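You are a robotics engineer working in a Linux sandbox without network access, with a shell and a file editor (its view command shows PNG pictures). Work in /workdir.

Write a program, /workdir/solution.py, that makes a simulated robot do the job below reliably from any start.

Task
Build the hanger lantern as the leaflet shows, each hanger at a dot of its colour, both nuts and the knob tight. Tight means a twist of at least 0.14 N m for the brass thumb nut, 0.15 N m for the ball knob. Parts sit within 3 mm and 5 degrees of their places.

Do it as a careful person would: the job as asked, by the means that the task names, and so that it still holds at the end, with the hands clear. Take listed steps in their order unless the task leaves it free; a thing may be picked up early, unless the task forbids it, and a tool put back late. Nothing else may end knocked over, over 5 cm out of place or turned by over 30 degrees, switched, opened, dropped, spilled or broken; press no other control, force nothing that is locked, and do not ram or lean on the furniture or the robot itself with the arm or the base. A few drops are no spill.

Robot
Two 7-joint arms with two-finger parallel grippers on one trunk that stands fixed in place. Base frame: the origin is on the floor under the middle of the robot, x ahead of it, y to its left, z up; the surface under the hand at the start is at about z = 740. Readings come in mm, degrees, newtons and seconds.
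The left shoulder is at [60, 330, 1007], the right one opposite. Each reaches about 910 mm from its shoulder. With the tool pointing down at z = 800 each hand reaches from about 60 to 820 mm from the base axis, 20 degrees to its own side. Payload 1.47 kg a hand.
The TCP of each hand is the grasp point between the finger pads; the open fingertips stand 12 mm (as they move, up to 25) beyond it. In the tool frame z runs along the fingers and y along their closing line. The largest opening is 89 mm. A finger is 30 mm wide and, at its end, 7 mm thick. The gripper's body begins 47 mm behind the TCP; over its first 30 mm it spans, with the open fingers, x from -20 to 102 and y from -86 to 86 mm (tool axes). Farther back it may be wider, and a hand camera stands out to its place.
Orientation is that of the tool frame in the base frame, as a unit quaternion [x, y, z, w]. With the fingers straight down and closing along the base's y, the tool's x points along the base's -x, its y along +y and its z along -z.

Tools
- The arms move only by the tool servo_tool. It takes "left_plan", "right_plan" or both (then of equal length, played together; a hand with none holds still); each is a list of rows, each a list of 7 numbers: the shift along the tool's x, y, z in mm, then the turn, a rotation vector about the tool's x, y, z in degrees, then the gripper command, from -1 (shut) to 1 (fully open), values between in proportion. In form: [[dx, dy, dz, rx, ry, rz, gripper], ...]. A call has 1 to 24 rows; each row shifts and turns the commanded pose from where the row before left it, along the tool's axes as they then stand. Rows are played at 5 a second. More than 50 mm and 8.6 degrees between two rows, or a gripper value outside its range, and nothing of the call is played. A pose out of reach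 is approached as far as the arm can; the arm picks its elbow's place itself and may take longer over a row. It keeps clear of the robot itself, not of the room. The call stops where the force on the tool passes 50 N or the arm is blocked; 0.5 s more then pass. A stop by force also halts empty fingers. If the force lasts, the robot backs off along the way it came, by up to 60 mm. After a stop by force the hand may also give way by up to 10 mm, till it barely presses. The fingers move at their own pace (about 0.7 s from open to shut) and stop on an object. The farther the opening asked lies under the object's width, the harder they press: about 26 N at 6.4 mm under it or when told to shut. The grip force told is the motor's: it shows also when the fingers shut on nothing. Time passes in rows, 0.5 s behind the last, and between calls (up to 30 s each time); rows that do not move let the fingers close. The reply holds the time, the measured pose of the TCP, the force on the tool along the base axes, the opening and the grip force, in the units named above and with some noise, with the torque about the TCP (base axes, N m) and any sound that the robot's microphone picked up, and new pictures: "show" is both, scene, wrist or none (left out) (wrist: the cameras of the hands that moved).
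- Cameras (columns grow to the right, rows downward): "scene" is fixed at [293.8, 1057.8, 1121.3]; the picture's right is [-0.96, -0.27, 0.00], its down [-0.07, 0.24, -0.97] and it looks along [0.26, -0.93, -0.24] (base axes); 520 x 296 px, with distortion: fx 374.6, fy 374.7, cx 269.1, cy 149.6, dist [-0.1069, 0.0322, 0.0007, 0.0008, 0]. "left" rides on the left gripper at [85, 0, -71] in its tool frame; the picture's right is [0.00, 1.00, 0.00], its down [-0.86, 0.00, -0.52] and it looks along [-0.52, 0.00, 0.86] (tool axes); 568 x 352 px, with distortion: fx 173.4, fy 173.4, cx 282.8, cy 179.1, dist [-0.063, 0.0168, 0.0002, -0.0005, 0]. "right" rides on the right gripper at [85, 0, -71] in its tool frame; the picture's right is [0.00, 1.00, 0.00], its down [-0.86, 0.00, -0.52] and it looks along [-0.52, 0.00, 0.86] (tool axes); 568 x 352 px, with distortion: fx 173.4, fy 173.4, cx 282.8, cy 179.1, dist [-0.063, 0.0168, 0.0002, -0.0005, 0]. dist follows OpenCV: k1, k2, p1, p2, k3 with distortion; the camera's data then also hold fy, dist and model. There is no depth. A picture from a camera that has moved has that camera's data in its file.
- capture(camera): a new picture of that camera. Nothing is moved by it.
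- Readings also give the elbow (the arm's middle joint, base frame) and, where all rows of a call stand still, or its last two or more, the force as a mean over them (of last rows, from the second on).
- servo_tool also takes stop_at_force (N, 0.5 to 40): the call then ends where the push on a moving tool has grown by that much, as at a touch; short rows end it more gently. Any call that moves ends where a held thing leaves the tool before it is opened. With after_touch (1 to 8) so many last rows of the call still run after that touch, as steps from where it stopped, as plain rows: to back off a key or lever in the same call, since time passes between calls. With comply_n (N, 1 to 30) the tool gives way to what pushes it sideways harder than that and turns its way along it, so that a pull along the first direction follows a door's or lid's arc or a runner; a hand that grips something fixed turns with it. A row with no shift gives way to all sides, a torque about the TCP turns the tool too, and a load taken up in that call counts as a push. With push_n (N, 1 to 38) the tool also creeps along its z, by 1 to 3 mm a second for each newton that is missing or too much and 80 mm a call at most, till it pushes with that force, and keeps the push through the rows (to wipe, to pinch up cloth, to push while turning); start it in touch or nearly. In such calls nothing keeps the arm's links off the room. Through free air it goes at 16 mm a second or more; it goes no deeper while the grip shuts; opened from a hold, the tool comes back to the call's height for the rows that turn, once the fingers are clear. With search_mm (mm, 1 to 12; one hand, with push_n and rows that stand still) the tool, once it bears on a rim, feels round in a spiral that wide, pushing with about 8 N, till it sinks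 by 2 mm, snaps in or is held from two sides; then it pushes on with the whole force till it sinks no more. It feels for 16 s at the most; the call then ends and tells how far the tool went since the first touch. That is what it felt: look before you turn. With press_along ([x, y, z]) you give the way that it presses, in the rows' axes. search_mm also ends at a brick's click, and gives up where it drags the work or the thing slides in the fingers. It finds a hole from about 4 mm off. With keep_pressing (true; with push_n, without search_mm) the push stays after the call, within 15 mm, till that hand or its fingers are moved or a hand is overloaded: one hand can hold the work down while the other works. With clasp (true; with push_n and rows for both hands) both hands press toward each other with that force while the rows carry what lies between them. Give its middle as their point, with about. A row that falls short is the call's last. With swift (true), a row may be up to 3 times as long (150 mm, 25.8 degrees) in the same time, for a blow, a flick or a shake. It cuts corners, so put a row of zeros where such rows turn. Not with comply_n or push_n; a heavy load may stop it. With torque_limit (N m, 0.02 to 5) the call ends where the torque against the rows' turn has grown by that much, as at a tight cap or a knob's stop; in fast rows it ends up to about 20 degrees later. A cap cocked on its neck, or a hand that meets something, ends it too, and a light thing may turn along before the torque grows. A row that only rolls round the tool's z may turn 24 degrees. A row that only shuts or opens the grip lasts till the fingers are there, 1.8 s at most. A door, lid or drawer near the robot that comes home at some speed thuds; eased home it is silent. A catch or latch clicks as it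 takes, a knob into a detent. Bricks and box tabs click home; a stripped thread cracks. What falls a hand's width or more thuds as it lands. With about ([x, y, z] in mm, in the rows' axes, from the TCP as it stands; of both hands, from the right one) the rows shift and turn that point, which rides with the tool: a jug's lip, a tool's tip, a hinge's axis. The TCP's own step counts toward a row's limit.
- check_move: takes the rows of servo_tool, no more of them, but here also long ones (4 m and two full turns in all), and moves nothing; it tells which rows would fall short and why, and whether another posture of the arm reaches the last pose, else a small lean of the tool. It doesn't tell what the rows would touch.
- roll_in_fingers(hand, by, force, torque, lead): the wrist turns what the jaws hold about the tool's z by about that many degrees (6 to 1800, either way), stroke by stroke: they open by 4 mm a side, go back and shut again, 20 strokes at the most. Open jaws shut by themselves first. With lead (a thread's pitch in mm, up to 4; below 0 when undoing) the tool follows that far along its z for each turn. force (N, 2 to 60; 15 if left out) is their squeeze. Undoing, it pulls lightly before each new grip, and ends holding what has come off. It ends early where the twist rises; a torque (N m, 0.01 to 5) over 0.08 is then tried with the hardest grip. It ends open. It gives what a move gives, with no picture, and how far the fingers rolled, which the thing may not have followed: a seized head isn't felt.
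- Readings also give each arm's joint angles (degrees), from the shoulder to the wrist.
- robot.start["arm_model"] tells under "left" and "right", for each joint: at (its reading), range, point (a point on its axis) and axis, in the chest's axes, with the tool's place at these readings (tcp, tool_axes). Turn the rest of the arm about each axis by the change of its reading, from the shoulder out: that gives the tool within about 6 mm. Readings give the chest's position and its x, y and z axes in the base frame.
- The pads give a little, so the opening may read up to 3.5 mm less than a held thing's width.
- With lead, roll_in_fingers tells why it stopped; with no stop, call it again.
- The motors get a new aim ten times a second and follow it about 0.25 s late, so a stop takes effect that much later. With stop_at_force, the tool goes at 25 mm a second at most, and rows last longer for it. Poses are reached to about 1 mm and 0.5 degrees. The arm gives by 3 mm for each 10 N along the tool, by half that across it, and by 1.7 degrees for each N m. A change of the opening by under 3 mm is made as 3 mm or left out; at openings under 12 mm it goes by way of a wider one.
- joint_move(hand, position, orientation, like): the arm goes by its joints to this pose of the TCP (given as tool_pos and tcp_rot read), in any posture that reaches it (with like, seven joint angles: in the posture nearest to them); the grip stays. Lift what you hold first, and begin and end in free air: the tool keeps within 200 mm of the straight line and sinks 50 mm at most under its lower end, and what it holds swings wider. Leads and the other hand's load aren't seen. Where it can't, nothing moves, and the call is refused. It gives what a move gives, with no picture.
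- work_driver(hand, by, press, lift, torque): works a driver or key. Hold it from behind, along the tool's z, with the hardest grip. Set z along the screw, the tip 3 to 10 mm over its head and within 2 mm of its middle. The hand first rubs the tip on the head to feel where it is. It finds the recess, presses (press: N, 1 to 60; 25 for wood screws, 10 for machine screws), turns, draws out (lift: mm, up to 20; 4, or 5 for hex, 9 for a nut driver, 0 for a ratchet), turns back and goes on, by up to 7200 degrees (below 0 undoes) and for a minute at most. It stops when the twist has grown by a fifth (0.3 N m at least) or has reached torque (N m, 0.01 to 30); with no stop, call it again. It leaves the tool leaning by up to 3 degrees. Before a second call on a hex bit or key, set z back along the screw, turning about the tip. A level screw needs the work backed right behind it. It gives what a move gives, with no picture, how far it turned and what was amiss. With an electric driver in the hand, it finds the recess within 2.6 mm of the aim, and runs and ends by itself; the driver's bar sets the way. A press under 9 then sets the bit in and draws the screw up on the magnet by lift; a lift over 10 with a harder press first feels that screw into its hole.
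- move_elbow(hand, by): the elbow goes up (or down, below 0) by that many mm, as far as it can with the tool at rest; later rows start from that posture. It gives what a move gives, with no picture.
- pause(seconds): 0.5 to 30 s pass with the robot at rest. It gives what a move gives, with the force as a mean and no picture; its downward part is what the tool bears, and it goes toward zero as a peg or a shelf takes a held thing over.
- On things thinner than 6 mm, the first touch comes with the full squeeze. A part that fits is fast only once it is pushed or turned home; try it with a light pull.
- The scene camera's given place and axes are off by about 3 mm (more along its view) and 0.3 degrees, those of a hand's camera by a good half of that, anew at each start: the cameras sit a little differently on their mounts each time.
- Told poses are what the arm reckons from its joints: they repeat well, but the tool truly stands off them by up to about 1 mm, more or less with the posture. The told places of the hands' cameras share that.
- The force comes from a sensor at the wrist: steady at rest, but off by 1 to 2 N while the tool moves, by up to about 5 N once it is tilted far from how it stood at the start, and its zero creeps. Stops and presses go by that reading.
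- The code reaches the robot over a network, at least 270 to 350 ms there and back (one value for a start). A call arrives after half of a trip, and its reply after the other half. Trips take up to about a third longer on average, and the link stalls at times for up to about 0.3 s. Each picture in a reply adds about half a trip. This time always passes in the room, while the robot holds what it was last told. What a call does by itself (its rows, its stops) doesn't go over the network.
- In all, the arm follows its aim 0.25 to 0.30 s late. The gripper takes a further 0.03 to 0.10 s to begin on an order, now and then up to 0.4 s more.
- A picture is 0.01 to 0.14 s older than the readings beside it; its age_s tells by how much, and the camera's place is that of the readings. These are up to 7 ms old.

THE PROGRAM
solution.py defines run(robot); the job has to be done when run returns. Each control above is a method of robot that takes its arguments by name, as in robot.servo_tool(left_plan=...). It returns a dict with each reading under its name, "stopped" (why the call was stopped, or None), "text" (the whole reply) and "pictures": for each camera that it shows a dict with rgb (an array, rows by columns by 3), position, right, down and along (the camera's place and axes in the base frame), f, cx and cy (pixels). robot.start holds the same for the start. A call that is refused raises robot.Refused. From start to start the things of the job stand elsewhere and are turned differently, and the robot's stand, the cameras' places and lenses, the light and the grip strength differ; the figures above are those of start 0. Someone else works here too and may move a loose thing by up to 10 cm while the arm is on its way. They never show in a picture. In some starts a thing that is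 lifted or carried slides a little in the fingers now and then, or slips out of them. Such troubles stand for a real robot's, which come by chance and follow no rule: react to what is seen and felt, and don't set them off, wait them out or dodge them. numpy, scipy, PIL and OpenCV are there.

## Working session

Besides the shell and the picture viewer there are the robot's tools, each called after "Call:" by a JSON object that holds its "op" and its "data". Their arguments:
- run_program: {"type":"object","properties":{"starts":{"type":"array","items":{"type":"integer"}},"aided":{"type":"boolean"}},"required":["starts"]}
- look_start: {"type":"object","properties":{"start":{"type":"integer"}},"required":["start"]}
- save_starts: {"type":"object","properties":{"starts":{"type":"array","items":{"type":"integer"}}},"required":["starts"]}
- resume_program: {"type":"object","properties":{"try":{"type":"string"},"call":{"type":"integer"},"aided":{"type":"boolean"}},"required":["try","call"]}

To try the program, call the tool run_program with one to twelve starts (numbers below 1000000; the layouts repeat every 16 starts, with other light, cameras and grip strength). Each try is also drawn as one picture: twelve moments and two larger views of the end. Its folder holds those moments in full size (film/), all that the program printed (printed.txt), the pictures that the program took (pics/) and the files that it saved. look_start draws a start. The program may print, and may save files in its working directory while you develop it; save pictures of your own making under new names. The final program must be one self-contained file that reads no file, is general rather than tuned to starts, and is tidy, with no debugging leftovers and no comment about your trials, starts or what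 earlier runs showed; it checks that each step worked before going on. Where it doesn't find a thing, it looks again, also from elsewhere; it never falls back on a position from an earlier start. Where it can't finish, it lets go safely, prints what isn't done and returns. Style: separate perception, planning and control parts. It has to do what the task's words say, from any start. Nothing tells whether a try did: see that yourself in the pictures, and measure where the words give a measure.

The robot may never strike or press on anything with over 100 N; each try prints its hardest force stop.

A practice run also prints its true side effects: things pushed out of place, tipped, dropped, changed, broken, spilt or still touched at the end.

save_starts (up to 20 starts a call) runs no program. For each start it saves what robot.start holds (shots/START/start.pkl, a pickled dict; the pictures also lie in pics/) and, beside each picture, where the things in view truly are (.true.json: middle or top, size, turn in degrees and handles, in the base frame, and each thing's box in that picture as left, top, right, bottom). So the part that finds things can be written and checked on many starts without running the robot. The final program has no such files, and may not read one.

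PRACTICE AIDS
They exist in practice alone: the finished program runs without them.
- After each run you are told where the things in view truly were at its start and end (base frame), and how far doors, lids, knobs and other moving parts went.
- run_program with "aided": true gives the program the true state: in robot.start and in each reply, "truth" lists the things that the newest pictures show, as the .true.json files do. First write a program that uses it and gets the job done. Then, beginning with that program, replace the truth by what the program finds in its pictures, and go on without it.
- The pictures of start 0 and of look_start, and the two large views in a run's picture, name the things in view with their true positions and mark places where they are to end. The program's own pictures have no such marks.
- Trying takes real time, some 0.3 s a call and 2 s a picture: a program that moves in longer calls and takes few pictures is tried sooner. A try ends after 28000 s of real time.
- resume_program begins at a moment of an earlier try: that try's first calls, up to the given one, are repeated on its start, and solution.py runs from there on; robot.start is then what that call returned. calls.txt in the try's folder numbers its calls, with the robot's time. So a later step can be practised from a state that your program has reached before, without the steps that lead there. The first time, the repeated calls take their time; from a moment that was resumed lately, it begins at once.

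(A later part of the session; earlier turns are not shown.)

```bash
cd /workdir && cat src/10_geometry.py src/20_solids.py src/25_parts.py src/27_kinds.py
```

```text
"""Builds the hanger lantern: candle, sleeve, beads, disc, nuts, hangers, lid and knob.

Lengths are in mm, angles in degrees, forces in N, all in the robot's base frame unless said otherwise.
"""
import copy
import heapq
from contextlib import suppress
from dataclasses import dataclass, field, replace
from functools import partial
from itertools import product
from operator import itemgetter

import cv2
import numpy as np
from scipy.ndimage import gaussian_filter1d, maximum_filter
from scipy.optimize import least_squares
from scipy.spatial.transform import Rotation


class Trouble(Exception):
    """A step did not go as it should."""


class Slipped(Trouble):
    """A held part has left the fingers."""


class OutOfReach(Trouble):
    """An arm could not follow a line to its end."""


# ======================================================================================================
# Geometry
# ======================================================================================================

X, Y, Z = np.eye(3)
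first = itemgetter(0)


def rot(axis, degrees):
    return Rotation.from_rotvec(np.asarray(axis, float) * np.radians(degrees)).as_matrix()


def rotvec(matrix):
    return Rotation.from_matrix(matrix).as_rotvec(degrees=True)


def heading(azimuth):
    return np.array([np.cos(np.radians(azimuth)), np.sin(np.radians(azimuth)), 0.0])


def azimuth_of(vector):
    return float(np.degrees(np.arctan2(vector[1], vector[0])))


def wrap(angle, period=360.0):
    return (angle + period / 2) % period - period / 2


def unit(vectors):
    return vectors / (np.linalg.norm(vectors, axis=-1, keepdims=True) + 1e-12)


def flat(vector):
    return np.asarray(vector, float) * [1, 1, 0]


def pointing(axis):
    """The least turn that takes z to the axis."""
    return rot(unit(np.cross(Z, axis) + 1e-9 * X), np.degrees(np.arccos(np.clip(axis[2], -1, 1))))


def lean(azimuth, tilt):
    """Tool axes with the fingers down, tilted toward the azimuth, and the camera on that side."""
    return rot(Z, azimuth) @ rot(Y, -tilt) @ np.diag([1.0, -1.0, -1.0])


@dataclass(frozen=True, eq=False)
class Pose:
    p: np.ndarray
    R: np.ndarray = field(default_factory=lambda: np.eye(3))

    def __matmul__(self, other):
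        if isinstance(other, Pose):
            return Pose(self.p + self.R @ other.p, self.R @ other.R)
        return np.asarray(other, float) @ self.R.T + self.p

    def __add__(self, shift):
        return Pose(self.p + shift, self.R)

    def __sub__(self, shift):
        return Pose(self.p - shift, self.R)

    @property
    def inv(self):
        return Pose(-self.R.T @ self.p, self.R.T)

    @property
    def yaw(self):
        return azimuth_of(self.R[:, 0])

    @property
    def tilt(self):
        return float(np.degrees(np.arccos(np.clip(self.R[2, 2], -1, 1))))

    def turned(self, matrix, about):
        return Pose(about + matrix @ (self.p - about), matrix @ self.R)

    def toward(self, other, share):
        turn = rotvec(self.R.T @ other.R)
        return Pose(self.p + share * (other.p - self.p), self.R @ rot(turn, share))


def upright(position, yaw=0.0):
    return Pose(np.asarray(position, float), rot(Z, yaw))



@dataclass(frozen=True, eq=False)
class Solid:
    """A box, or a cylinder along z, given by its middle and half its size."""

    pose: Pose
    half: np.ndarray
    round: bool = False

    @property
    def top(self):
        return self.pose.p[2] + self.half[2]

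    def at(self, pose):
        return replace(self, pose=pose @ self.pose)

    def overhang(self, point):
        """How far the point is outside the ground plan of this upright solid."""
        return self.distance(flat(point) + self.pose.p[2] * Z)

    def distance(self, points):
        local = np.abs(self.pose.inv @ points)
        if self.round:
            local[..., 0], local[..., 1] = np.hypot(local[..., 0], local[..., 1]), -1e3
        over = local - self.half
        return np.linalg.norm(np.maximum(over, 0), axis=-1) + np.minimum(over.max(-1), 0)

    def hides(self, eye, points, grown):
        """Whether the solid, grown by so much, stands between the eye and each of the points."""
        origin, half = self.pose.inv @ eye, self.half + grown
        ray = (points - eye) @ self.pose.R + 1e-9
        low, high = np.sort([(-half - origin) / ray, (half - origin) / ray], axis=0)
        enter, leave = np.maximum(low.max(-1), 0), np.minimum(high.min(-1), 1)
        if self.round:
            square = (ray[..., :2] ** 2).sum(-1)
            nearest = -(ray[..., :2] @ origin[:2]) / square
            chord = np.sqrt(np.maximum(nearest ** 2 - (origin[:2] @ origin[:2] - half[0] ** 2) / square, 0))
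            enter, leave = np.maximum(enter, nearest - chord), np.minimum(leave, nearest + chord)
        return enter < leave

    def skin(self, step):
        """Points on the surface, no farther apart than the step."""
        grid = np.stack(np.meshgrid(*[np.linspace(-1, 1, int(np.ceil(2 * h / step)) + 1) for h in self.half]), -1)
        grid = grid[np.abs(grid).max(-1) == 1]
        if self.round:
            grid[:, :2] = unit(grid[:, :2]) * np.abs(grid[:, :2]).max(-1, keepdims=True)
        return self.pose @ (grid * self.half)


def box(xs, ys, zs):
    low, high = np.sort([xs, ys, zs], axis=1).T
    return Solid(Pose((low + high) / 2), (high - low) / 2)


def drum(radius, low, high, at=(0, 0)):
    return Solid(upright([*at, (low + high) / 2]), np.array([radius, radius, (high - low) / 2]), True)


def ring(radius, z, at=(0, 0), step=4.0):
    """Edge marks round a level circle. A mark is a point and the edge's direction there."""
    angles = np.linspace(0, 2 * np.pi, int(np.clip(2 * np.pi * radius / step, 10, 64)), endpoint=False)
    out = np.stack([np.cos(angles), np.sin(angles), 0 * angles], -1)
    return np.stack([radius * out + [*at, z], np.cross(Z, out)], 1)


def lines(*corners, step=4.0):
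    """Edge marks along straight lines from corner to corner."""
    marks = []
    for a, b in zip(np.array(corners[:-1], float), np.array(corners[1:], float)):
        count = int(np.clip(np.linalg.norm(b - a) / step, 1, 10))
        marks += [(a + (b - a) * (i + 1) / (count + 1), unit(b - a)) for i in range(count)]
    return np.array(marks)


def carried(marks, pose):
    return np.stack([pose @ marks[:, 0], marks[:, 1] @ pose.R.T], 1)


@dataclass(frozen=True, eq=False)
class Shape:
    """What a thing looks like and the room it takes, in its own frame.

    Sharp edges are listed. The flanks of posts, the rims of balls (radius, height, from and to which height) and
    the mouths of a bore (radius, height, facing up or down) follow from where the eye is.
    """

    edges: tuple = ()
    posts: tuple = ()
    balls: tuple = ()
    mouths: tuple = ()
    bulk: tuple = ()

    @property
    def solids(self):
        return [*self.posts, *self.bulk]

    @property
    def middle(self):
        return max(self.solids, key=lambda solid: solid.half[0]).pose.p

    def outline(self, eye):
        """The edge marks that the thing itself doesn't hide from the eye."""
        marks = list(self.edges)
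        for post in self.posts:
            away = flat(eye - post.pose.p)
            share = post.half[0] / (np.linalg.norm(away) + 1e-9)
            for side in (-1, 1) if share < 0.7 else ():
                flank = post.pose.p + post.half[0] * heading(azimuth_of(away) + side * np.degrees(np.arccos(share)))
                marks.append(lines(flank - post.half[2] * Z, flank + post.half[2] * Z))
        for radius, z, (low, high) in self.balls:
            toward = unit(eye - z * Z)
            share = radius / np.linalg.norm(eye - z * Z)
            facing = Pose(z * Z + share * radius * toward, pointing(toward))
            rim = carried(ring(radius * np.sqrt(1 - share ** 2), 0, step=2.5), facing)
            marks.append(rim[(rim[:, 0, 2] > low) & (rim[:, 0, 2] < high)])
        marks += [ring(radius, z, step=1.5) for radius, z, way in self.mouths if way * unit(eye - z * Z)[2] > 0.25]
        marks = np.concatenate(marks)
        return marks[~hidden(eye, marks[:, 0], self.solids, -0.4)]


def lowest(solids, pose):
    """The height of the solids' lowest point when they are carried to the pose."""
    return min(solid.at(pose).skin(4)[:, 2].min() for solid in solids)


def hidden(eye, points, solids, grown):
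    return np.any([np.zeros(points.shape[:-1], bool)] + [solid.hides(eye, points, grown) for solid in solids], 0)


# ======================================================================================================
# The kit and the gripper. A part's origin is the middle of its underside.
# ======================================================================================================

STATIONS = 22.5 + 45 * np.arange(8)
POST_PLACES = (-46.0, 46.0)
BASE_TOP, POST_TOP, ROD_TIP = 28.0, 206.0, 242.0
DISC_SEAT, DISC_TOP, HUB_TOP, STUD_TIP = 222.0, 8.6, 34.0, 66.0
HANGER_RADIUS, HANGER_SEAT, HANGER_LENGTH = 69.5, 4.0, 250.0
DOT_RADIUS = 82.1
CANDLE_SEAT, SLEEVE_SEAT, LID_SEAT, KNOB_SEAT = 16.0, 22.0, 244.0, 278.0
PITCH, THREAD_LEAD_IN = 1.0, 4.0


def round_about(marks):
    return np.concatenate([carried(marks, upright(0 * Z, angle)) for angle in STATIONS])


def hanger_shape():
    def mirrored(points):
        return points + [(x, HANGER_LENGTH - z) for x, z in points[::-1]]

    def on_faces(points):
        return [lines(*[(x, y, z) for x, z in points], step=8) for y in (-4.8, 4.8)]

    def strut(a, b):
        a, b = np.insert(a, 1, 0.0), np.insert(b, 1, 0.0)
        return Solid(Pose((a + b) / 2, pointing(unit(b - a))), np.array([5, 4.8, np.linalg.norm(b - a) / 2]))

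    edges = on_faces(mirrored([(7.7, 6), (7.7, 24), (46.2, 87.5), (58, 101), (73.5, 112), (81, 119.5), (82.8, 124.9)]))
    edges += on_faces(mirrored([(-0.3, 35), (54, 124.9)]))
    bulk = [box((54, 73), (-4.8, 4.8), (112, 138)), box((73, 82.5), (-4.8, 4.8), (120, 130))]
    for end, inward in ((0, 1), (HANGER_LENGTH, -1)):
        edges += on_faces([(-7.7, end + 6 * inward), (-7.7, end + 31 * inward)])
        edges.append(lines(*[(5.3 * x, 4.7 * y, end + 0.3 * inward)
                             for x, y in ((-1, -1), (1, -1), (1, 1), (-1, 1), (-1, -1))], step=2))
        bulk += [box((-7.7, 7.7), (-4.8, 4.8), (end + inward, end + 32 * inward)),
                 strut((3.8, end + 29 * inward), (59.0, end + 120 * inward))]
    return Shape(tuple(edges), (drum(3.3, 32, 218, at=(-4.5, 0)),), bulk=tuple(bulk))


BASE = Shape(
    (ring(89, BASE_TOP), ring(30.1, BASE_TOP), round_about(ring(4.8, BASE_TOP, at=(DOT_RADIUS, 0))),
     round_about(lines(*[(x, y, BASE_TOP) for x, y in ((75, -5.3), (59.6, -5.3), (59.6, 5.3), (75, 5.3))])),
     *[ring(5.9, POST_TOP, at=(0, y)) for y in POST_PLACES], *[ring(1.8, ROD_TIP, at=(0, y)) for y in POST_PLACES]),
    (*[drum(5.9, BASE_TOP, POST_TOP, at=(0, y)) for y in POST_PLACES],
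     *[drum(2.6, POST_TOP, ROD_TIP - 1, at=(0, y)) for y in POST_PLACES]),
    bulk=(drum(89, 0, BASE_TOP),))
CANDLE = Shape((ring(22.3, 100), ring(19, 100), ring(22.3, 0)), (drum(22.3, 0, 100),), bulk=(drum(4, 100, 114),))
SLEEVE = Shape((ring(29.1, 135), ring(26.7, 135), ring(29.1, 0)), (drum(29.1, 0, 135),))
BEAD = Shape(balls=((10.6, 8, (-0.3, 16.3)),), mouths=((3.3, 16, 1), (6.8, 16, 1), (3.3, 0, -1), (6.8, 0, -1)),
             bulk=(drum(6.5, 0, 16), drum(9.5, 5, 11)))
NUT = Shape((ring(9.15, 12, step=2.5), ring(9.9, 3.8, step=2.5), ring(7.1, 0, step=1.5)), (drum(9.9, 3.8, 11.2),),
            mouths=((3.2, 12, 1), (3.2, 0, -1)), bulk=(drum(7.1, 0, 3.8),))
DISC = Shape(
    (round_about(lines(*[(x, y, DISC_TOP) for x, y in (
        (70.1, -29), (74.5, -7.3), (70.5, -5.6), (58.5, -5.6), (58.5, 5.6), (70.5, 5.6), (74.5, 7.3), (70.1, 29))],
        step=6)), ring(12, HUB_TOP), ring(12, DISC_TOP), ring(1.9, STUD_TIP)),
    (drum(12, DISC_TOP, HUB_TOP), drum(2.6, HUB_TOP, STUD_TIP - 1)), bulk=(drum(75, 0, DISC_TOP),))
DISC_HOLES = Shape(tuple(ring(3.5, DISC_TOP, at=(0, y)) for y in POST_PLACES), bulk=DISC.posts)
HANGER = hanger_shape()
HANGER_SPINE = np.concatenate([lines((0, 0, end), (0, 0, 28 + 0.776 * end), (68, 0, 125), step=14)[:, 0] for end in (0, 250)]
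                              + [lines((-4.5, 0, 32), (-4.5, 0, 218))[:, 0]])
LID = Shape((ring(79.5, 13.6), ring(67.6, 13.6), ring(83.7, 0.4), ring(15.3, 33), ring(3.1, 33)),
            (drum(15.3, 15, 33),), bulk=(drum(79, 2, 13.6), drum(83.5, 0, 1)))
KNOB = Shape((ring(6.5, 0, step=2.5),), (drum(6.5, 0, 7),), ((13.6, 19, (9, 40)),), bulk=(drum(6, 7, 30), drum(11, 11, 27)))

# What stands round the jig, in the frame of the base as it is found.
TABLE_LEVEL = -9.0
JIG = [box((91, 105), (-52, 52), (0, 16)).at(upright(0 * Z, yaw)) for yaw in (0, 90, 180, 270)]
RAILS = [box((x - 6, x + 6), (268, 430), (0, 8)) for x in (-135, -65)]
RACK = box((-22, 22), (-36, 36), (-HANGER_SEAT, 24))
TABLE = box((-225, 700), (-700, 900), (-70, TABLE_LEVEL))
BOARD = box((-190, 160), (-450, 440), (TABLE_LEVEL, 0))
LEAFLET = box((0, 170), (110, 550), (0, 340)).at(Pose(np.array([215, 0, TABLE_LEVEL]), rot(Y, 30)))
SHELF_FRONT = -595.0
SHELVES = box((-900, -200), (-1200, SHELF_FRONT), (-700, 1200))
WHOLE_AREA = box((-450, 350), (-600, 600), (0, 258))
PARTS_AREA, RACKS_AREA = box((-250, 210), (30, 540), (0, 140)), box((-210, 110), (-440, -190), (0, 258))

# A hand's camera in the tool frame.
MOUNT = Pose(np.array([85.05, 0, -70.3]), rot(Y, -31.16) @ rot(Z, 90))
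FULLY_OPEN = 89.0


def fingertip(gap):
    """How far the fingertips stand beyond the TCP."""
    return np.sqrt(55 ** 2 - (gap / 2 - 9) ** 2) - 30.0


def gripper(gap):
    """The gripper in the tool frame: fingers first, the camera's housing last."""
    tip, inner = fingertip(gap), gap / 2
    solids = []
    for side in (-1, 1):
        solids += [box((-15.5, 15.5), side * (inner + np.array([0, 7.3])), (tip - 42, tip)),
                   box((-8, 8), side * (inner + np.array([7, 14.3])), (tip - 42, tip - 11)),
                   box((-12, 12), side * (inner + np.array([5, 24])), (tip - 60, tip - 38)),
                   box((-12, 12), (side * 10, side * (52 + 0.38 * gap)), (-70, tip - 55))]
    return solids + [box((-20, 38), (-52, 52), (-150, -47)), box((-55, -20), (-17, 17), (-117, -80)),
                     box((-38, 38), (-38, 38), (-170, -90)), box((38, 90), (-13, 13), (-130, -85)),
                     box((72, 102), (-13, 13), (-95, -62))]


def finger_shape(side, opened):
    """The edges of one finger that a hand's camera sees. The origin is the middle of the pad's end."""
    strokes = [((15.65, 2.5, -1.9), (15.65, 6.3, -1.9)), ((15.65, 6.85, -3), (15.65, 6.85, -14)),
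               ((7.6, 9, -11), (7.6, 13, -11)), ((7.6, 13.85, -12), (7.6, 13.85, -29))]
    if opened:
        strokes += [((13, 0, -0.3), (-13, 0, -0.3)), ((-15.65, 0, -5), (-15.65, 0, -35))]
    return Shape(tuple(lines(*np.array(stroke) * [1, side, 1], step=1.5) for stroke in strokes))


@dataclass(frozen=True, eq=False)
class Look:
    """How a kind of part is told in pictures."""

    shape: Shape
    paint: str
    spots: np.ndarray                     # points of the part that show its paint
    lies: tuple = (upright(0 * Z),)       # the ways it may rest on a level top
    sketch: Shape = None                  # an outline that all these have in common, on the first one's level
    doubt: tuple = (3, 3, 3, 0.01, 0.01, 0.01)
    key: Shape = None                     # edges that tell its turn where the outline doesn't


def lying(azimuth, height, middle, tilt=90):
    """A part on its side, with the point that far along its axis at the height."""
    axes = rot(Z, azimuth) @ rot(Y, tilt)
    return Pose(height * Z - axes @ (middle * Z), axes)


def toppled(look, height, step, tilt=90, other_ways=()):
    """The look of a round part that may also lie on its side, with its middle at this height."""
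    middle = look.shape.middle[2]
    lies = (*look.lies, *other_ways, *[lying(azimuth, height, middle, tilt) for azimuth in range(0, 360, step)])
    return replace(look, spots=ring(0.6 * height, middle)[:, 0], lies=lies, doubt=(3, 3, 3, 0.01, 0.01, 3))


SLOPES = (np.eye(3), *[rot(heading(azimuth), 11) for azimuth in range(0, 360, 60)])
BASE_LOOK = Look(BASE, "wood", ring(45, BASE_TOP)[:, 0], tuple(upright(0 * Z, yaw) for yaw in range(0, 180, 5)),
                 Shape((ring(89, BASE_TOP), ring(30.1, BASE_TOP))), (3, 3, 3, 0.01, 0.01, 3))
CANDLE_LOOK = Look(CANDLE, "cream", ring(14, 94)[:, 0])
SLEEVE_LOOK = Look(SLEEVE, "pale", ring(27, 130)[:, 0])
BEAD_LOOK = Look(BEAD, "wood", ring(6, 12)[:, 0],
                 tuple(pose + level * Z for level in (0, TABLE_LEVEL)
                       for pose in (upright(0 * Z), *[lying(azimuth, 10.5, 8) for azimuth in range(0, 180, 20)])),
                 Shape(balls=((10.5, 5, (-20, 20)),)))
NUT_LOOK = Look(NUT, "brass", ring(6.5, 11)[:, 0])
DISC_LOOK = Look(DISC, "wood", ring(35, DISC_TOP)[:, 0],
                 tuple(Pose(7 * Z, slope @ rot(Z, yaw)) for yaw in (0, 11, 22, 34) for slope in SLOPES),
                 Shape((ring(75, DISC_TOP, step=9), ring(12, HUB_TOP), ring(12, DISC_TOP)), DISC.posts),
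                 (3, 3, 5, 5, 5, 6), DISC_HOLES)
LID_LOOK = Look(LID, "pale", ring(45, 14)[:, 0], doubt=(3, 3, 3, 2, 2, 0.01))
KNOB_LOOK = Look(KNOB, "teal", ring(6, 24)[:, 0])
HANGER_LOOKS = [Look(HANGER, paint, lines((0, 0, 250), (0, 0, 222), (40, 0, 160), step=12)[:, 0],
                     (upright(HANGER_SEAT * Z),), doubt=(3, 3, 0.6, 1.2, 1.2, 3)) for paint in ("yellow", "teal")]
FALLEN_LOOKS = {
    CANDLE_LOOK: toppled(CANDLE_LOOK, 22.3, 12), SLEEVE_LOOK: toppled(SLEEVE_LOOK, 29.1, 12),
    NUT_LOOK: toppled(NUT_LOOK, 9.9, 24, other_ways=[lying(0, 6, 6, 180)]),
    KNOB_LOOK: replace(toppled(KNOB_LOOK, 13.6, 30, 67), sketch=Shape(balls=((13.6, 15, (-20, 40)),))),
    LID_LOOK: replace(LID_LOOK, lies=tuple(Pose(7 * Z, slope) for slope in SLOPES), doubt=(3, 3, 5, 5, 5, 0.01))}

OPEN_BY, LIFT, PAD = 15.0, 38.0, 15.65
SPANNER_GAP, SPANNER_TRAIL, SPANNER_SLACK = 74.0, 33.0, 12.0
ALL_ROUND = tuple(range(0, 360, 15))


@dataclass(frozen=True, eq=False)
class Kind:
    """How a kind of part is taken and set in its seat."""

    name: str
    look: Look
    seats: tuple                          # in the lantern's frame
    width: float                          # what the fingers read on it
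    floor: float                          # how low on it the fingertips go
    entry: float                          # how far over its seat it meets what guides it in
    stops: tuple                          # where to look on the way in: behind, to the right of and over the seat
    leans: tuple = (0, 5, 10, 16, 24, 35)         # how far the fingers may lean from upright to take it
    low_leans: tuple = (55, 35, 48, 62, 40, 28)   # the same when it lies on its side
    sides: tuple = ALL_ROUND              # the azimuths at which it can be gripped
    turns: tuple = ALL_ROUND              # the turns with which it fits its seat
    aheads: tuple = (8,)                  # how far past its axis leaning fingers may go
    clear: float = 45.0                   # how far back along the fingers the hand is clear of it
    release: float = 6.0                  # how much the fingers open to let it go
    shy: float = 0.0                      # how far the hand moves to its right meanwhile
    covers: bool = False                  # whether it hides the lantern from the camera once it is over its seat
    reversible: float = 0.0               # its height, if either end may be up
    torque: float = 0.0                   # what makes it tight, if it has a thread

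    @property
    def shape(self):
        return self.look.shape

    @property
    def count(self):
        return 4 if self.shape is HANGER else len(self.seats)

    @property
    def small(self):
        return max(solid.half.max() for solid in self.shape.solids) < 20

    @property
    def viewed_from(self):
        """How far off a camera sees it best."""
        return 170 if self.small else 360 if self.shape is HANGER else 230

    @property
    def waist(self):
        """Where along its axis it is taken when it doesn't stand."""
        return self.floor + 6

    @property
    def rest(self):
        """How far over its seat it comes to rest when it is set down."""
        return self.entry - THREAD_LEAD_IN if self.torque else 0.0

    def reversed(self, pose):
        return pose @ Pose(self.reversible * Z, rot(X, 180))

    def grip(self, azimuth, tilt, ahead=8):
        """The tool's pose in the part's frame."""
        axes = lean(azimuth, tilt)
        tip = np.clip(0.4 * tilt, -8, ahead) * heading(azimuth) + (self.floor + PAD * abs(axes[2, 0])) * Z
        return Pose(tip - fingertip(self.width) * axes[:, 2], axes)


def seats_at(height, places=(0,)):
    return tuple(upright([0, y, height]) for y in places)


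SOCKETS = tuple(upright(HANGER_RADIUS * heading(station) + HANGER_SEAT * Z, station) for station in STATIONS)
CANDLES = Kind("candle", CANDLE_LOOK, seats_at(CANDLE_SEAT), 44.7, 45, 12, ((80, 0, 26), (0, 0, 18)), (45, 55, 38),
               aheads=(-1,), clear=65, release=5)
SLEEVES = Kind("sleeve", SLEEVE_LOOK, seats_at(SLEEVE_SEAT), 57.7, 96, 6, ((80, 0, 120), (0, 0, 120), (0, 0, 13)),
               (78, 70, 85), aheads=(2,), clear=65, release=4, reversible=135)
BEADS = Kind("bead", BEAD_LOOK, seats_at(POST_TOP, POST_PLACES), 20.6, 2, 36, ((0, 0, 54), (0, 0, 41)),
             low_leans=(0, 5, 10, 16, 24, 35, 48), reversible=16)
DISCS = Kind("disc", DISC_LOOK, seats_at(DISC_SEAT), 24.1, 11, 20, ((100, 0, 36), (0, 0, 25)), turns=(0, 180),
             clear=65, covers=True)
NUTS = Kind("nut", NUT_LOOK, seats_at(DISC_SEAT + DISC_TOP, POST_PLACES), 19.9, 2, 11.4, ((0, 0, 30), (0, 0, 16)),
            torque=0.14)
YELLOWS, TEALS = (Kind(f"{look.paint} hanger", look, SOCKETS, 15.9, 229.6, 24, ((0, 60, LIFT), (0, 22, 31), (0, 0, 30)),
                       (20, 26, 14, 32), (58, 52, 68, 42, 33, 25), (90,), (0,), aheads=(7, -3), clear=40, release=4.5,
                       shy=2, reversible=HANGER_LENGTH)
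                  for look in HANGER_LOOKS)
LIDS = Kind("lid", LID_LOOK, seats_at(LID_SEAT), 31.9, 17, 32, ((105, 0, 56), (0, 0, 51), (0, 0, 47)), covers=True)
KNOBS = Kind("knob", KNOB_LOOK, seats_at(KNOB_SEAT), 27.0, 11, 10, ((0, 0, 28), (0, 0, 15)), torque=0.15)

LOOSE_KINDS, HANGER_KINDS = (SLEEVES, CANDLES, LIDS, DISCS, KNOBS, NUTS, BEADS), (YELLOWS, TEALS)
LEAFLET_ORDER = (CANDLES, SLEEVES, BEADS, DISCS, NUTS, YELLOWS, TEALS, LIDS, KNOBS)
```

```bash
cd /workdir && cat src/30_vision.py src/32_find.py src/34_track.py src/40_kin.py
```

```text
# ======================================================================================================
# Perception
# ======================================================================================================

@dataclass(frozen=True, eq=False)
class Lens:
    """How a camera truly sits against its told place."""

    seat: Pose = upright(0 * Z)


def camera_pose(picture):
    left, _, right = np.linalg.svd(np.array([picture[axis] for axis in ("right", "down", "along")], float).T)
    return Pose(np.array(picture["position"], float), left @ right)


def sample(image, pixels):
    pixels = pixels.astype(np.float32)
    return cv2.remap(image, pixels[..., 0], pixels[..., 1], cv2.INTER_LINEAR)


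class View:
    """A hand camera's picture, with the tool's pose and the fingers' opening at that moment."""

    def __init__(self, picture, lens, mount, gap):
        self.picture, self.lens, self.gap = picture, lens, gap
        self.told = camera_pose(picture)
        self.tool = self.told @ mount.inv
        self.rgb = np.asarray(picture["rgb"], np.float32)[..., :3]
        self.light = 255 * (self.rgb / 255) ** 2.2
        self.grain = self._grain()
        self.free = self.clear_of([solid.at(self.tool) for solid in gripper(gap)[:9]])

    @property
    def pose(self):
        return self.told @ self.lens.seat

    def through(self, lens):
        view = copy.copy(self)
        view.lens = lens
        return view

    def project(self, points):
        local = self.pose.inv @ points
        x, y = np.moveaxis(np.clip(local[..., :2] / np.maximum(local[..., 2:], 1e-3), -3, 3), -1, 0)
        k1, k2, p1, p2, k3 = self.picture["dist"]
        r2 = x * x + y * y
        gain = 1 + r2 * (k1 + r2 * (k2 + r2 * k3))
        u = x * gain + 2 * p1 * x * y + p2 * (r2 + 2 * x * x)
        v = y * gain + 2 * p2 * x * y + p1 * (r2 + 2 * y * y)
        return np.stack([self.picture["f"] * u + self.picture["cx"], self.picture["fy"] * v + self.picture["cy"]], -1)

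    def _grain(self):
        """The direction of the edge at each pixel, as a doubled angle, with a length of 1 where it is sharp."""
        level = cv2.GaussianBlur(200 * np.log(self.rgb + 40), (0, 0), 0.6)
        du, dv = (cv2.Scharr(level, cv2.CV_32F, *order, scale=1 / 32) for order in ((1, 0), (0, 1)))
        uu, vv, uv = (du * du).sum(-1), (dv * dv).sum(-1), (du * dv).sum(-1)
        angle = np.arctan2(2 * uv, uu - vv) / 2
        pixels, aside = np.dstack(np.indices(uu.shape)[::-1]), 2.5 * np.dstack([np.cos(angle), np.sin(angle)])
        shading = np.minimum(sample(uu + vv, pixels + aside), sample(uu + vv, pixels - aside))
        return np.dstack([uu - vv, 2 * uv]) / (uu + vv + 4 * shading + 7.0 ** 2)[..., None]

    def clear_of(self, solids):
        """1 where the picture shows none of the solids, nor its own border."""
        clear = np.zeros(self.rgb.shape[:2], np.float32)
        clear[4:-4, 4:-4] = 1
        for solid in solids:
            points = solid.skin(20)
            points = points[(self.pose.inv @ points)[:, 2] > 15]
            if len(points):
                cv2.fillConvexPoly(clear, cv2.convexHull(self.project(points).round().astype(np.int32)), 0)
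        return clear

    def unhidden(self, marks, others):
        solids = [solid.at(self.tool) for solid in gripper(self.gap)[:9]]
        inside = np.abs(self.project(marks[:, 0]) / self.rgb.shape[1::-1] - 0.5).max(-1) < 0.485
        return inside & ~hidden(self.pose.p, marks[:, 0], solids, 1.2) & ~hidden(self.pose.p, marks[:, 0], others, 0.3)

    def across(self, points, directions):
        """Where edge marks fall in the picture, and the unit vectors across them."""
        pixels = self.project(points)
        return pixels, unit(self.project(points + 0.1 * directions) - pixels)[..., ::-1] * [1, -1]

    def agreement(self, pixels, normals, grain):
        doubled = np.stack([normals[..., 0] ** 2 - normals[..., 1] ** 2, 2 * normals.prod(-1)], -1)
        return (sample(grain, pixels) * doubled).sum(-1)

    def blurred(self, blur):
        return cv2.GaussianBlur(self.grain, (0, 0), blur) * self.free[..., None]

    def snap(self, marks, reach):
        """The picture's edge nearest to each mark: its pixel, the direction across it, and how clear it is."""
        pixels, normals = self.across(marks[:, 0], marks[:, 1])
        steps = np.arange(-reach - 2, reach + 2.1, 0.25)
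        line = pixels[:, None] + steps[:, None] * normals[:, None]
        profile = np.mean([sample(self.light, line + shift * normals[:, None, ::-1] * [1, -1])
                           for shift in (-0.7, 0, 0.7)], 0)
        slope = 4 * np.linalg.norm(gaussian_filter1d(profile, 2.4, axis=1, order=1), axis=-1)
        slope /= 2.2 * (profile.mean((1, 2))[:, None] / 255 + 0.01) ** 0.545
        peaks = np.sqrt(slope) * np.exp(-0.5 * (steps / reach) ** 2) * (np.abs(steps) <= reach)
        peaks *= (slope >= np.roll(slope, 1, 1)) & (slope >= np.roll(slope, -1, 1))
        rows, best = np.arange(len(marks)), np.clip(peaks.argmax(1), 1, len(steps) - 2)
        before, top, after = (slope[rows, best + i] for i in (-1, 0, 1))
        offsets = steps[best] + 0.25 * np.clip((before - after) / (2 * (before - 2 * top + after) - 1e-9), -1, 1)
        found = pixels + offsets[:, None] * normals
        aligned = self.agreement(found[None], normals[None], self.grain)[0] > 0.1
        return found, normals, (peaks[rows, best] > 0) * aligned * np.clip((top - 2.5) / 8, 0, 1)

    def colours(self, points):
        if not len(points):
            return np.zeros((0, 3))
        pixels = self.project(points)[None]
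        return sample(self.rgb, pixels)[0][sample(self.free, pixels)[0] > 0.99]


def visible(view, shape, pose, others=()):
    """The shape's edge marks, in its own frame, that the view can show."""
    marks = shape.outline(pose.inv @ view.pose.p)
    return marks if others is None else marks[view.unhidden(carried(marks, pose), others)]


def nudged(pose, change):
    """The pose shifted by the first three numbers and turned about its origin by the next three."""
    return Pose(pose.p + change[:3], rot(change[3:6], 1) @ pose.R)


def adjust(scene, doubt, reaches):
    """The numbers, each near zero within its doubt, that lay scene(numbers) best on the pictures' edges.

    A scene is a list of (view, shape, pose, solids in the way); None for the last leaves out the gripper too.
    """
    doubt = np.asarray(doubt, float)
    scaled = np.zeros(len(doubt))
    for reach in reaches:
        matches = []
        for view, shape, pose, others in scene(scaled * doubt):
            marks = visible(view, shape, pose, others)
            matches.append((marks[:, 0], *view.snap(carried(marks, pose), reach)) if len(marks) else None)

        def misfit(trial):
            off = np.concatenate([np.zeros(0)] + [
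                ((view.project(pose @ match[0]) - match[1]) * match[2]).sum(-1) * np.sqrt(match[3])
                for (view, _, pose, _), match in zip(scene(trial * doubt), matches) if match])
            soft = 0.2 * reach
            return np.r_[np.sign(off) * soft * np.sqrt(np.log1p((off / soft) ** 2)) / 0.4, trial]

        scaled = least_squares(misfit, scaled, max_nfev=12).x
    return scaled * doubt


def fit(views, shape, guess, doubt, others=(), reaches=(4, 3, 2, 1.5)):
    """The pose near the guess at which the shape lies on the pictures' edges."""
    return nudged(guess, adjust(lambda change: [(view, shape, nudged(guess, change), others) for view in views],
                                doubt, reaches))


def support(views, shape, pose, others=()):
    """How much of the shape's outline the pictures show at this pose, from about 0 to 1."""
    total, count = 0.0, 12
    for view in views:
        marks = carried(visible(view, shape, pose, others), pose)
        if len(marks):
            total += view.agreement(*view.across(marks[None, :, 0], marks[None, :, 1]), view.grain).sum()
            count += len(marks)
    return total / count


def scan(views, shape, pose, span, step, blur, tile=24):
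    """The places round the pose, on its level and best first, where the pictures show the shape's outline."""
    count = tile * np.ceil(2 * np.broadcast_to(span, 2) / (tile * step)).astype(int)
    shifts = step * np.stack(np.meshgrid(*[np.arange(n) - (n - 1) / 2 for n in count], [0], indexing="ij"), -1)[:, :, 0]
    total, weight = np.zeros((2, *count))
    for view in views:
        grain = view.blurred(blur)
        for i, j in np.ndindex(*count // tile):
            part = np.s_[i * tile:(i + 1) * tile, j * tile:(j + 1) * tile]
            middle = shifts[part].mean((0, 1))
            marks = carried(visible(view, shape, pose + middle, None), pose)
            marks = marks[np.unique(np.linspace(0, len(marks) - 1, 70).astype(int))]
            normals = view.across(marks[:, 0] + middle, marks[:, 1])[1]
            pixels = view.project(marks[:, 0] + shifts[part].reshape(-1, 1, 3))
            total[part] += view.agreement(pixels, normals, grain).mean(-1).reshape(tile, tile)
            weight[part] += sample(view.free, pixels).mean(-1).reshape(tile, tile)
    score = total / (weight + 0.4)
    peaks = np.argwhere((score == maximum_filter(score, int(16 / step))) & (score > 0.05))
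    return sorted([(score[i, j], pose + shifts[i, j]) for i, j in peaks], key=lambda peak: -peak[0])


def calibrate(views, base):
    """A camera's true seat, from views of the fingers and of the base. Also gives the base's pose."""
    openings = sorted({round(view.gap / 8) for view in views})
    fingers = {(side, opened): finger_shape(side, opened) for side in (-1, 1) for opened in (False, True)}

    def scene(numbers):
        lens, place, things = Lens(nudged(upright(0 * Z), numbers)), nudged(base, numbers[6:12]), []
        for view, sag in zip(views, numbers[12 + len(openings):].reshape(-1, 3)):
            view = view.through(lens)
            inner = (view.gap / 2 + 0.45 if view.gap > 3 else -0.7) + numbers[12 + openings.index(round(view.gap / 8))]
            things.append((view, BASE, place + sag, ()))
            things += [(view, fingers[side, view.gap > 20], view.tool @ upright([0, side * inner, fingertip(view.gap)]),
                        None) for side in (-1, 1)]
        return things

    doubt = [1.7, 1.7, 2.5, 0.2, 0.2, 0.2, 4, 4, 4, 0.05, 0.05, 2] + [0.2] * len(openings) + [0.5] * 3 * len(views)
    numbers = adjust(scene, doubt, (6, 4, 3, 2, 1.5))
    return Lens(nudged(upright(0 * Z), numbers)), nudged(base, numbers[6:12])


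FAINT, LIKELY, CERTAIN = 0.12, 0.3, 0.45
SOFT_UNDERSIDE = 0.1                      # how much less of its outline a nut shows when it is upside down
PAINTS = {"wood": ((0.17, -0.29), (0.25, -0.35), (0.33, -0.6), (0.25, -0.22)), "pale": ((0.02, -0.08),),
          "yellow": ((0.0, -0.33), (0.04, -0.55), (0.15, -0.85), (0.3, -1.3)), "teal": ((-0.35, -0.04), (-1.2, 0.0))}
BLENDS = {"cream": ("pale", "wood"), "brass": ("yellow",)}


def painted(colours, paint, slack):
    """Which of the colours are, within the slack, as near to the paint as to any other. Brass may also glare white."""
    tints = np.log((colours[..., [0, 2]] + 8) / (colours[..., [1]] + 8))
    off = {name: np.linalg.norm(tints[..., None, :] - samples, axis=-1).min(-1) for name, samples in PAINTS.items()}
    shown = np.min([off[name] for name in BLENDS.get(paint, [paint])], 0) <= np.min(list(off.values()), 0) + slack
    return shown | (paint == "brass") & (colours.min(-1) > 227)


def paint_share(views, points, paint, others=()):
    colours = np.concatenate([view.colours(points[~hidden(view.pose.p, points, others, 1)]) for view in views])
    return painted(colours, paint, 0.05).sum() / (len(colours) + 1)


def likeness(views, look, pose, others=()):
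    """How surely the pictures show the part at this pose, from 0 to 1."""
    share = paint_share(views, pose @ look.spots, look.paint, others)
    return support(views, look.shape, pose, others) * min(1.0, 2 * share)


def settle(views, look, place, others=()):
    """The part's pose near a place on a level top, in the way of resting that fits best."""
    guesses = [look.lies[0] + place]
    if len(look.lies) > 1:
        tries = [scan(views, look.shape, lie + place, 12, 1.5, 0.6, tile=16)[:1] for lie in look.lies]
        guesses = [pose for _, pose in tries[0] + sorted(sum(tries[1:], []), key=lambda peak: -peak[0])[:3]] or guesses
    poses = [fit(views, look.shape, guess, look.doubt, others) for guess in guesses]
    best = max(poses, key=lambda pose: support(views, look.shape, pose, others) + SOFT_UNDERSIDE * (pose.tilt > 135))
    if best.tilt > 45:
        turned = [best.turned(rot(Z, yaw), best @ look.shape.middle) for yaw in range(0, 360, 4)]
        best = fit(views, look.shape, max(turned, key=lambda pose: support(views, look.shape, pose, others)),
                   look.doubt, others)
    turned = [best @ upright(0 * Z, yaw) for yaw in (0, 45, 90, 135)]
    return max(turned, key=lambda pose: support(views, look.key, pose)) if look.key else best


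def search(views, look, middle, span, count=1, others=(), floor=None):
    """Up to so many scores and poses of the part round the middle, on its level and over the floor, the surest first."""
    outlines = [(look.sketch, upright(look.lies[0].p))] if look.sketch else [(look.shape, lie) for lie in look.lies]
    peaks = [(score, peak, peak.p - lie.p) for shape, lie in outlines
             for score, peak in scan(views, shape, lie + middle, span, 3, 1.2) if not floor or floor.overhang(peak.p) < 0]
    found = []
    for _, peak, place in sorted(peaks, key=first, reverse=True)[:60]:
        heart = peak @ look.spots.mean(0)
        taken = [*others, *[solid.at(pose) for _, pose in found for solid in look.shape.solids]]
        if (all(solid.distance(heart) > 4 for solid in taken)
                and paint_share(views, peak @ look.spots, look.paint, others) > 0.3):
            pose = settle(views, look, place, others)
            apart = all(solid.distance(pose @ look.spots.mean(0)) > 4 for solid in taken)
            found.append((apart * likeness(views, look, pose, others), pose))
        if len(found) > count + 2 or sum(score > CERTAIN for score, _ in found) >= count:
            break
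    return sorted([pair for pair in found if pair[0] > LIKELY], key=first, reverse=True)[:count]


def paint_map(view, paint, others):
    """For each pixel, 1 on the paint and down to -1 far from it; 0 where a known thing may be in the way."""
    clear = cv2.erode(view.clear_of(others), np.ones((5, 5))) * view.free
    shown = painted(cv2.GaussianBlur(view.rgb, (0, 0), 0.8), paint, 0.0) * clear > 0
    shown = cv2.morphologyEx(shown.astype(np.uint8), cv2.MORPH_OPEN, np.ones((2, 2)))
    nearness = cv2.GaussianBlur(np.maximum(1 - cv2.distanceTransform(1 - shown, cv2.DIST_L2, 3) / 5, -1), (0, 0), 1.0)
    return np.where(clear > 0, nearness, np.maximum(nearness, 0))


def search_fallen_hanger(views, look, middle, span, others):
    """The score and pose, if any, of a hanger that lies or leans in any way round a point of the board.

    Many guesses each feel their way to where the spine lies on the paint; the best are then fitted to the edges.
    """
    random, maps = np.random.default_rng(0), [paint_map(view, look.paint, others) for view in views]

    def merit(points):
        shown = np.mean([sample(field, view.project(points)) for view, field in zip(views, maps)], 0)
        height = points[..., 2] - middle[2]
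        return (shown - 0.0005 * height - 0.1 * np.maximum(TABLE_LEVEL - height, 0)).mean(-1)

    def spines(places, axes):
        return places[:, None] + HANGER_SPINE @ axes.swapaxes(1, 2)

    def turns(spread):
        return Rotation.from_rotvec(random.normal(size=(len(spread), 3)) * spread[:, None], degrees=True).as_matrix()

    points = middle + random.uniform((-span, -span, 0), (span, span, 1), (30000, 3)) ** [1, 1, 4] * [1, 1, 230]
    points = np.repeat(points[np.argsort(-merit(points[:, None]))[:500]], 50, 0)
    axes = Rotation.from_euler("z", random.uniform(0, 360, (len(points), 1)), degrees=True).as_matrix()
    axes = turns(random.choice([5, 5, 15, 60], len(points))) @ axes @ rot(X, 90)
    places = points - np.einsum("nij,nj->ni", axes, random.choice(HANGER_SPINE, len(points)))
    merits = merit(spines(places, axes))
    for count, rounds in ((600, 40), (60, 150)):
        best = np.argsort(-merits)[:count]
        places, axes, merits = places[best], axes[best], merits[best]
        for _ in range(rounds):
            spread = random.choice([0.5, 1.5, 4, 10], count)
            turn, pivots = turns(spread), spines(places, axes)[:, random.integers(len(HANGER_SPINE))]
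            moved = pivots + np.einsum("nij,nj->ni", turn, places - pivots) + random.normal(size=(count, 3)) * spread[:, None]
            scores = merit(spines(moved, turn @ axes))
            better = scores > merits
            places[better], axes[better], merits[better] = moved[better], (turn @ axes)[better], scores[better]
    poses = [fit(views, HANGER, Pose(places[i], axes[i]), (3, 3, 3, 2, 2, 2), others) for i in np.argsort(-merits)[:6]]
    score, pose = max([(likeness(views, replace(look, spots=HANGER_SPINE), pose, others), pose) for pose in poses], key=first)
    return [(score, pose)] if score > LIKELY else []


def track_lantern(views, bench, held=(), turns=(0,)):
    """The lantern's pose and its disc's play, near what the bench has or turned from that by one of the turns."""
    parts = [(BASE, None, bench.things([BASE]))]
    parts += [(piece.kind.shape, piece.seat, bench.things([piece])) for piece in bench.fitted(DISCS, LIDS)]

    def scene(lantern, play):
        return [(view, shape, lantern @ play @ seat if seat else lantern, [*others, *held])
                for view in views for shape, seat, others in parts]

    def fitted(turn):
        def poses(numbers):
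            return (nudged(upright(bench.lantern.p, bench.lantern.yaw + turn), numbers),
                    nudged(bench.play, np.insert(numbers[6:], 2, [0, 0, 0])))

        doubt = (1.5, 1.5, 0.8, 0.2, 0.2, 1.5, 0.3, 0.3, 0.3)
        return poses(adjust(lambda numbers: scene(*poses(numbers)), doubt, (5, 3, 2, 1.5)))

    return max(map(fitted, turns), key=lambda pair: sum(support([view], *rest) for view, *rest in scene(*pair)))


def track_hold(view, kind, hold, others):
    """The held part's pose in the tool frame, and whether it has left the given one.

    Between the pads it may slide, mostly down, and swing about the closing line.
    """
    pads = (fingertip(kind.width) - 10) * Z
    down = unit(view.tool.R[2] * [-1, 0, -1])
    ways = np.array([np.cross(Y, down), Y, down]).T
    sag, sway = (0.25, 0.7) if kind.small else (1.0, 2.0)

    def fitted(guess, doubt):
        def moved(numbers):
            return (guess.turned(rot(numbers[3:6], 1), pads) + ways @ numbers[:3]) @ upright(0 * Z, numbers[6])

        pose = moved(adjust(lambda numbers: [(view, kind.shape, view.tool @ moved(numbers), others)],
                            (*doubt, 0.3, sway, 0.3, 2), (4, 3, 2, 1.5)))
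        aside, _, drop = (pose @ (hold.inv @ pads) - pads) @ ways
        return support([view], kind.shape, view.tool @ pose, others) - 0.03 * aside ** 2 - 0.0025 * abs(drop) / sag, pose

    shifts = np.array(list(product(sag * np.linspace(-3, 3, 5), [0], np.arange(-4.5, 25 * sag + 6, 1.5)))) @ ways.T
    grain, guesses = view.blurred(1.0), []
    for swing in np.arange(-5, 5.1, 0.5) * sway:
        swung = hold.turned(rot(Y, swing), pads)
        marks = carried(visible(view, kind.shape, view.tool @ swung, None), view.tool @ swung)
        pixels = view.project(marks[:, 0] + shifts[:, None] @ view.tool.R.T)
        scores = view.agreement(pixels, view.across(marks[:, 0], marks[:, 1])[1], grain).mean(-1)
        guesses.append((scores.max() - 0.002 * abs(swing), swung + shifts[scores.argmax()]))
    firm = fitted(hold, (0.7, 0.15, sag))
    slid = max([fitted(guess, (0.4, 0.15, 1)) for _, guess in sorted(guesses, key=first)[-3:]], key=first)
    return (slid[1], True) if slid[0] > firm[0] + 0.08 else (firm[1], False)


def dot_paints(views, base):
    """The paint of the dot at each of the base's stations. Yellow and teal take turns, and yellow is the redder."""
    dots = base @ [DOT_RADIUS * heading(station) + BASE_TOP * Z for station in STATIONS]
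    colours = [np.concatenate([view.colours(dots[start::2]) for view in views]) + 8 for start in (0, 1)]
    even, odd = (np.median(np.log(some[:, 0] / some[:, 2])) for some in colours)
    if not abs(even - odd) > 0.15:
        raise Trouble("the colours of the dots are not clear")
    return 4 * (["yellow", "teal"] if even > odd else ["teal", "yellow"])


# ======================================================================================================
# Planning
# ======================================================================================================

class Kinematics:
    """One arm's joints. All methods take any number of leading axes."""

    STRAIGHT, FOLDED, GIRTH = 23.0, 162.0, 60.0
    SEEDS = np.array([[0, 10, 0, 100, *wrist] for wrist in
                      ((0, 60, 0), (-90, 60, 110), (90, 60, -110), (0, -50, 0), (60, -70, -40), (-60, -70, 40))], float)

    def __init__(self, start, side):
        model = start["arm_model"][side]
        chest = Pose(np.array(start["chest position"], float), np.array(start["chest axes"], float).T)
        self.zero = np.array(model["at"], float)
        self.limits = np.array(model["range"], float)
        self.points = chest @ model["point"]
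        self.axes = unit(np.array(model["axis"]) @ chest.R.T)
        self.tool = chest @ Pose(np.array(model["tcp"], float), np.array(model["tool_axes"], float).T)
        self.cross = np.cross(np.eye(3), self.axes[:, None])
        self.shoulder = self.points[0]

    def forward(self, q):
        """Tool position and axes, and a point on each joint's axis with its direction."""
        angles = np.radians(q - self.zero)[..., None, None]
        turns = np.eye(3) + np.sin(angles) * self.cross + (1 - np.cos(angles)) * (self.cross @ self.cross)
        turn, shift = np.broadcast_to(np.eye(3), q.shape[:-1] + (3, 3)), np.zeros(3)
        points, axes = [], []
        for joint in range(7):
            points.append(turn @ self.points[joint] + shift)
            axes.append(turn @ self.axes[joint])
            turn = turn @ turns[..., joint, :, :]
            shift = points[-1] - turn @ self.points[joint]
        return turn @ self.tool.p + shift, turn @ self.tool.R, np.stack(points, -2), np.stack(axes, -2)

    def pose(self, q):
        return Pose(*self.forward(np.asarray(q, float))[:2])

    def inverse(self, position, axes, seed, rounds=30):
        """Joint angles near the seed, with its upper-arm roll, and whether they reach the pose."""
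        q = np.array(seed, float)
        for _ in range(rounds):
            at, facing, points, joints = self.forward(q)
            twist = rotvec((axes @ facing.swapaxes(-1, -2)).reshape(-1, 3, 3)).reshape(at.shape)
            error = np.concatenate([position - at, 200 * np.radians(twist)], -1)
            jacobian = np.concatenate([np.cross(joints, at[..., None, :] - points), 200 * joints], -1)
            jacobian[..., 2, :] = 0
            normal = jacobian.swapaxes(-1, -2) @ jacobian + 9 * np.eye(6)
            step = np.degrees(jacobian @ np.linalg.solve(normal, error[..., None]))[..., 0]
            q += step * np.minimum(1, 25 / (np.abs(step).max(-1, keepdims=True) + 1e-9))
            q[..., 3] = np.maximum(q[..., 3], self.STRAIGHT + 1)
        q[..., [4, 6]] = wrap(q[..., [4, 6]])
        return q, np.linalg.norm(error, axis=-1) < 0.5

    def postures(self, position, axes):
        """Elbow-up joint angles for each of the wrist's ways of reaching the poses."""
        seeds = np.broadcast_to(self.SEEDS, position.shape[:-1] + self.SEEDS.shape).copy()
        wrist = position - 247 * axes[..., 2] - self.shoulder
        seeds[..., 0] = self.axes[0, 2] * np.degrees(np.arctan2(wrist[..., 1], wrist[..., 0]))[..., None]
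        return self.inverse(position[..., None, :], axes[..., None, :, :], seeds)

    def room(self, q):
        """How far the joints are from their ends, a stretched or folded elbow and a straight wrist."""
        ends = np.minimum(q - self.limits[:, 0], self.limits[:, 1] - q).min(-1)
        return np.minimum.reduce([ends, q[..., 3] - self.STRAIGHT, self.FOLDED - q[..., 3], np.abs(q[..., 5]) + 5])

    def links(self, q):
        """The middles of balls that cover the arm from the shoulder to the flange."""
        _, facing, points, axes = self.forward(q)
        shoulder, top, elbow, wrist, flange = (points[..., joint, :] for joint in (1, 2, 3, 4, 6))
        corner = wrist + axes[..., 4, :] * ((elbow - wrist) * axes[..., 4, :]).sum(-1, keepdims=True)
        forearm = [corner + share * (wrist - corner) for share in np.linspace(0, 1, 7)]
        return np.stack([(shoulder + top) / 2, top, elbow, elbow - 65 * axes[..., 3, :], *forearm,
                         flange - 55 * facing[..., 2]], -2)
```

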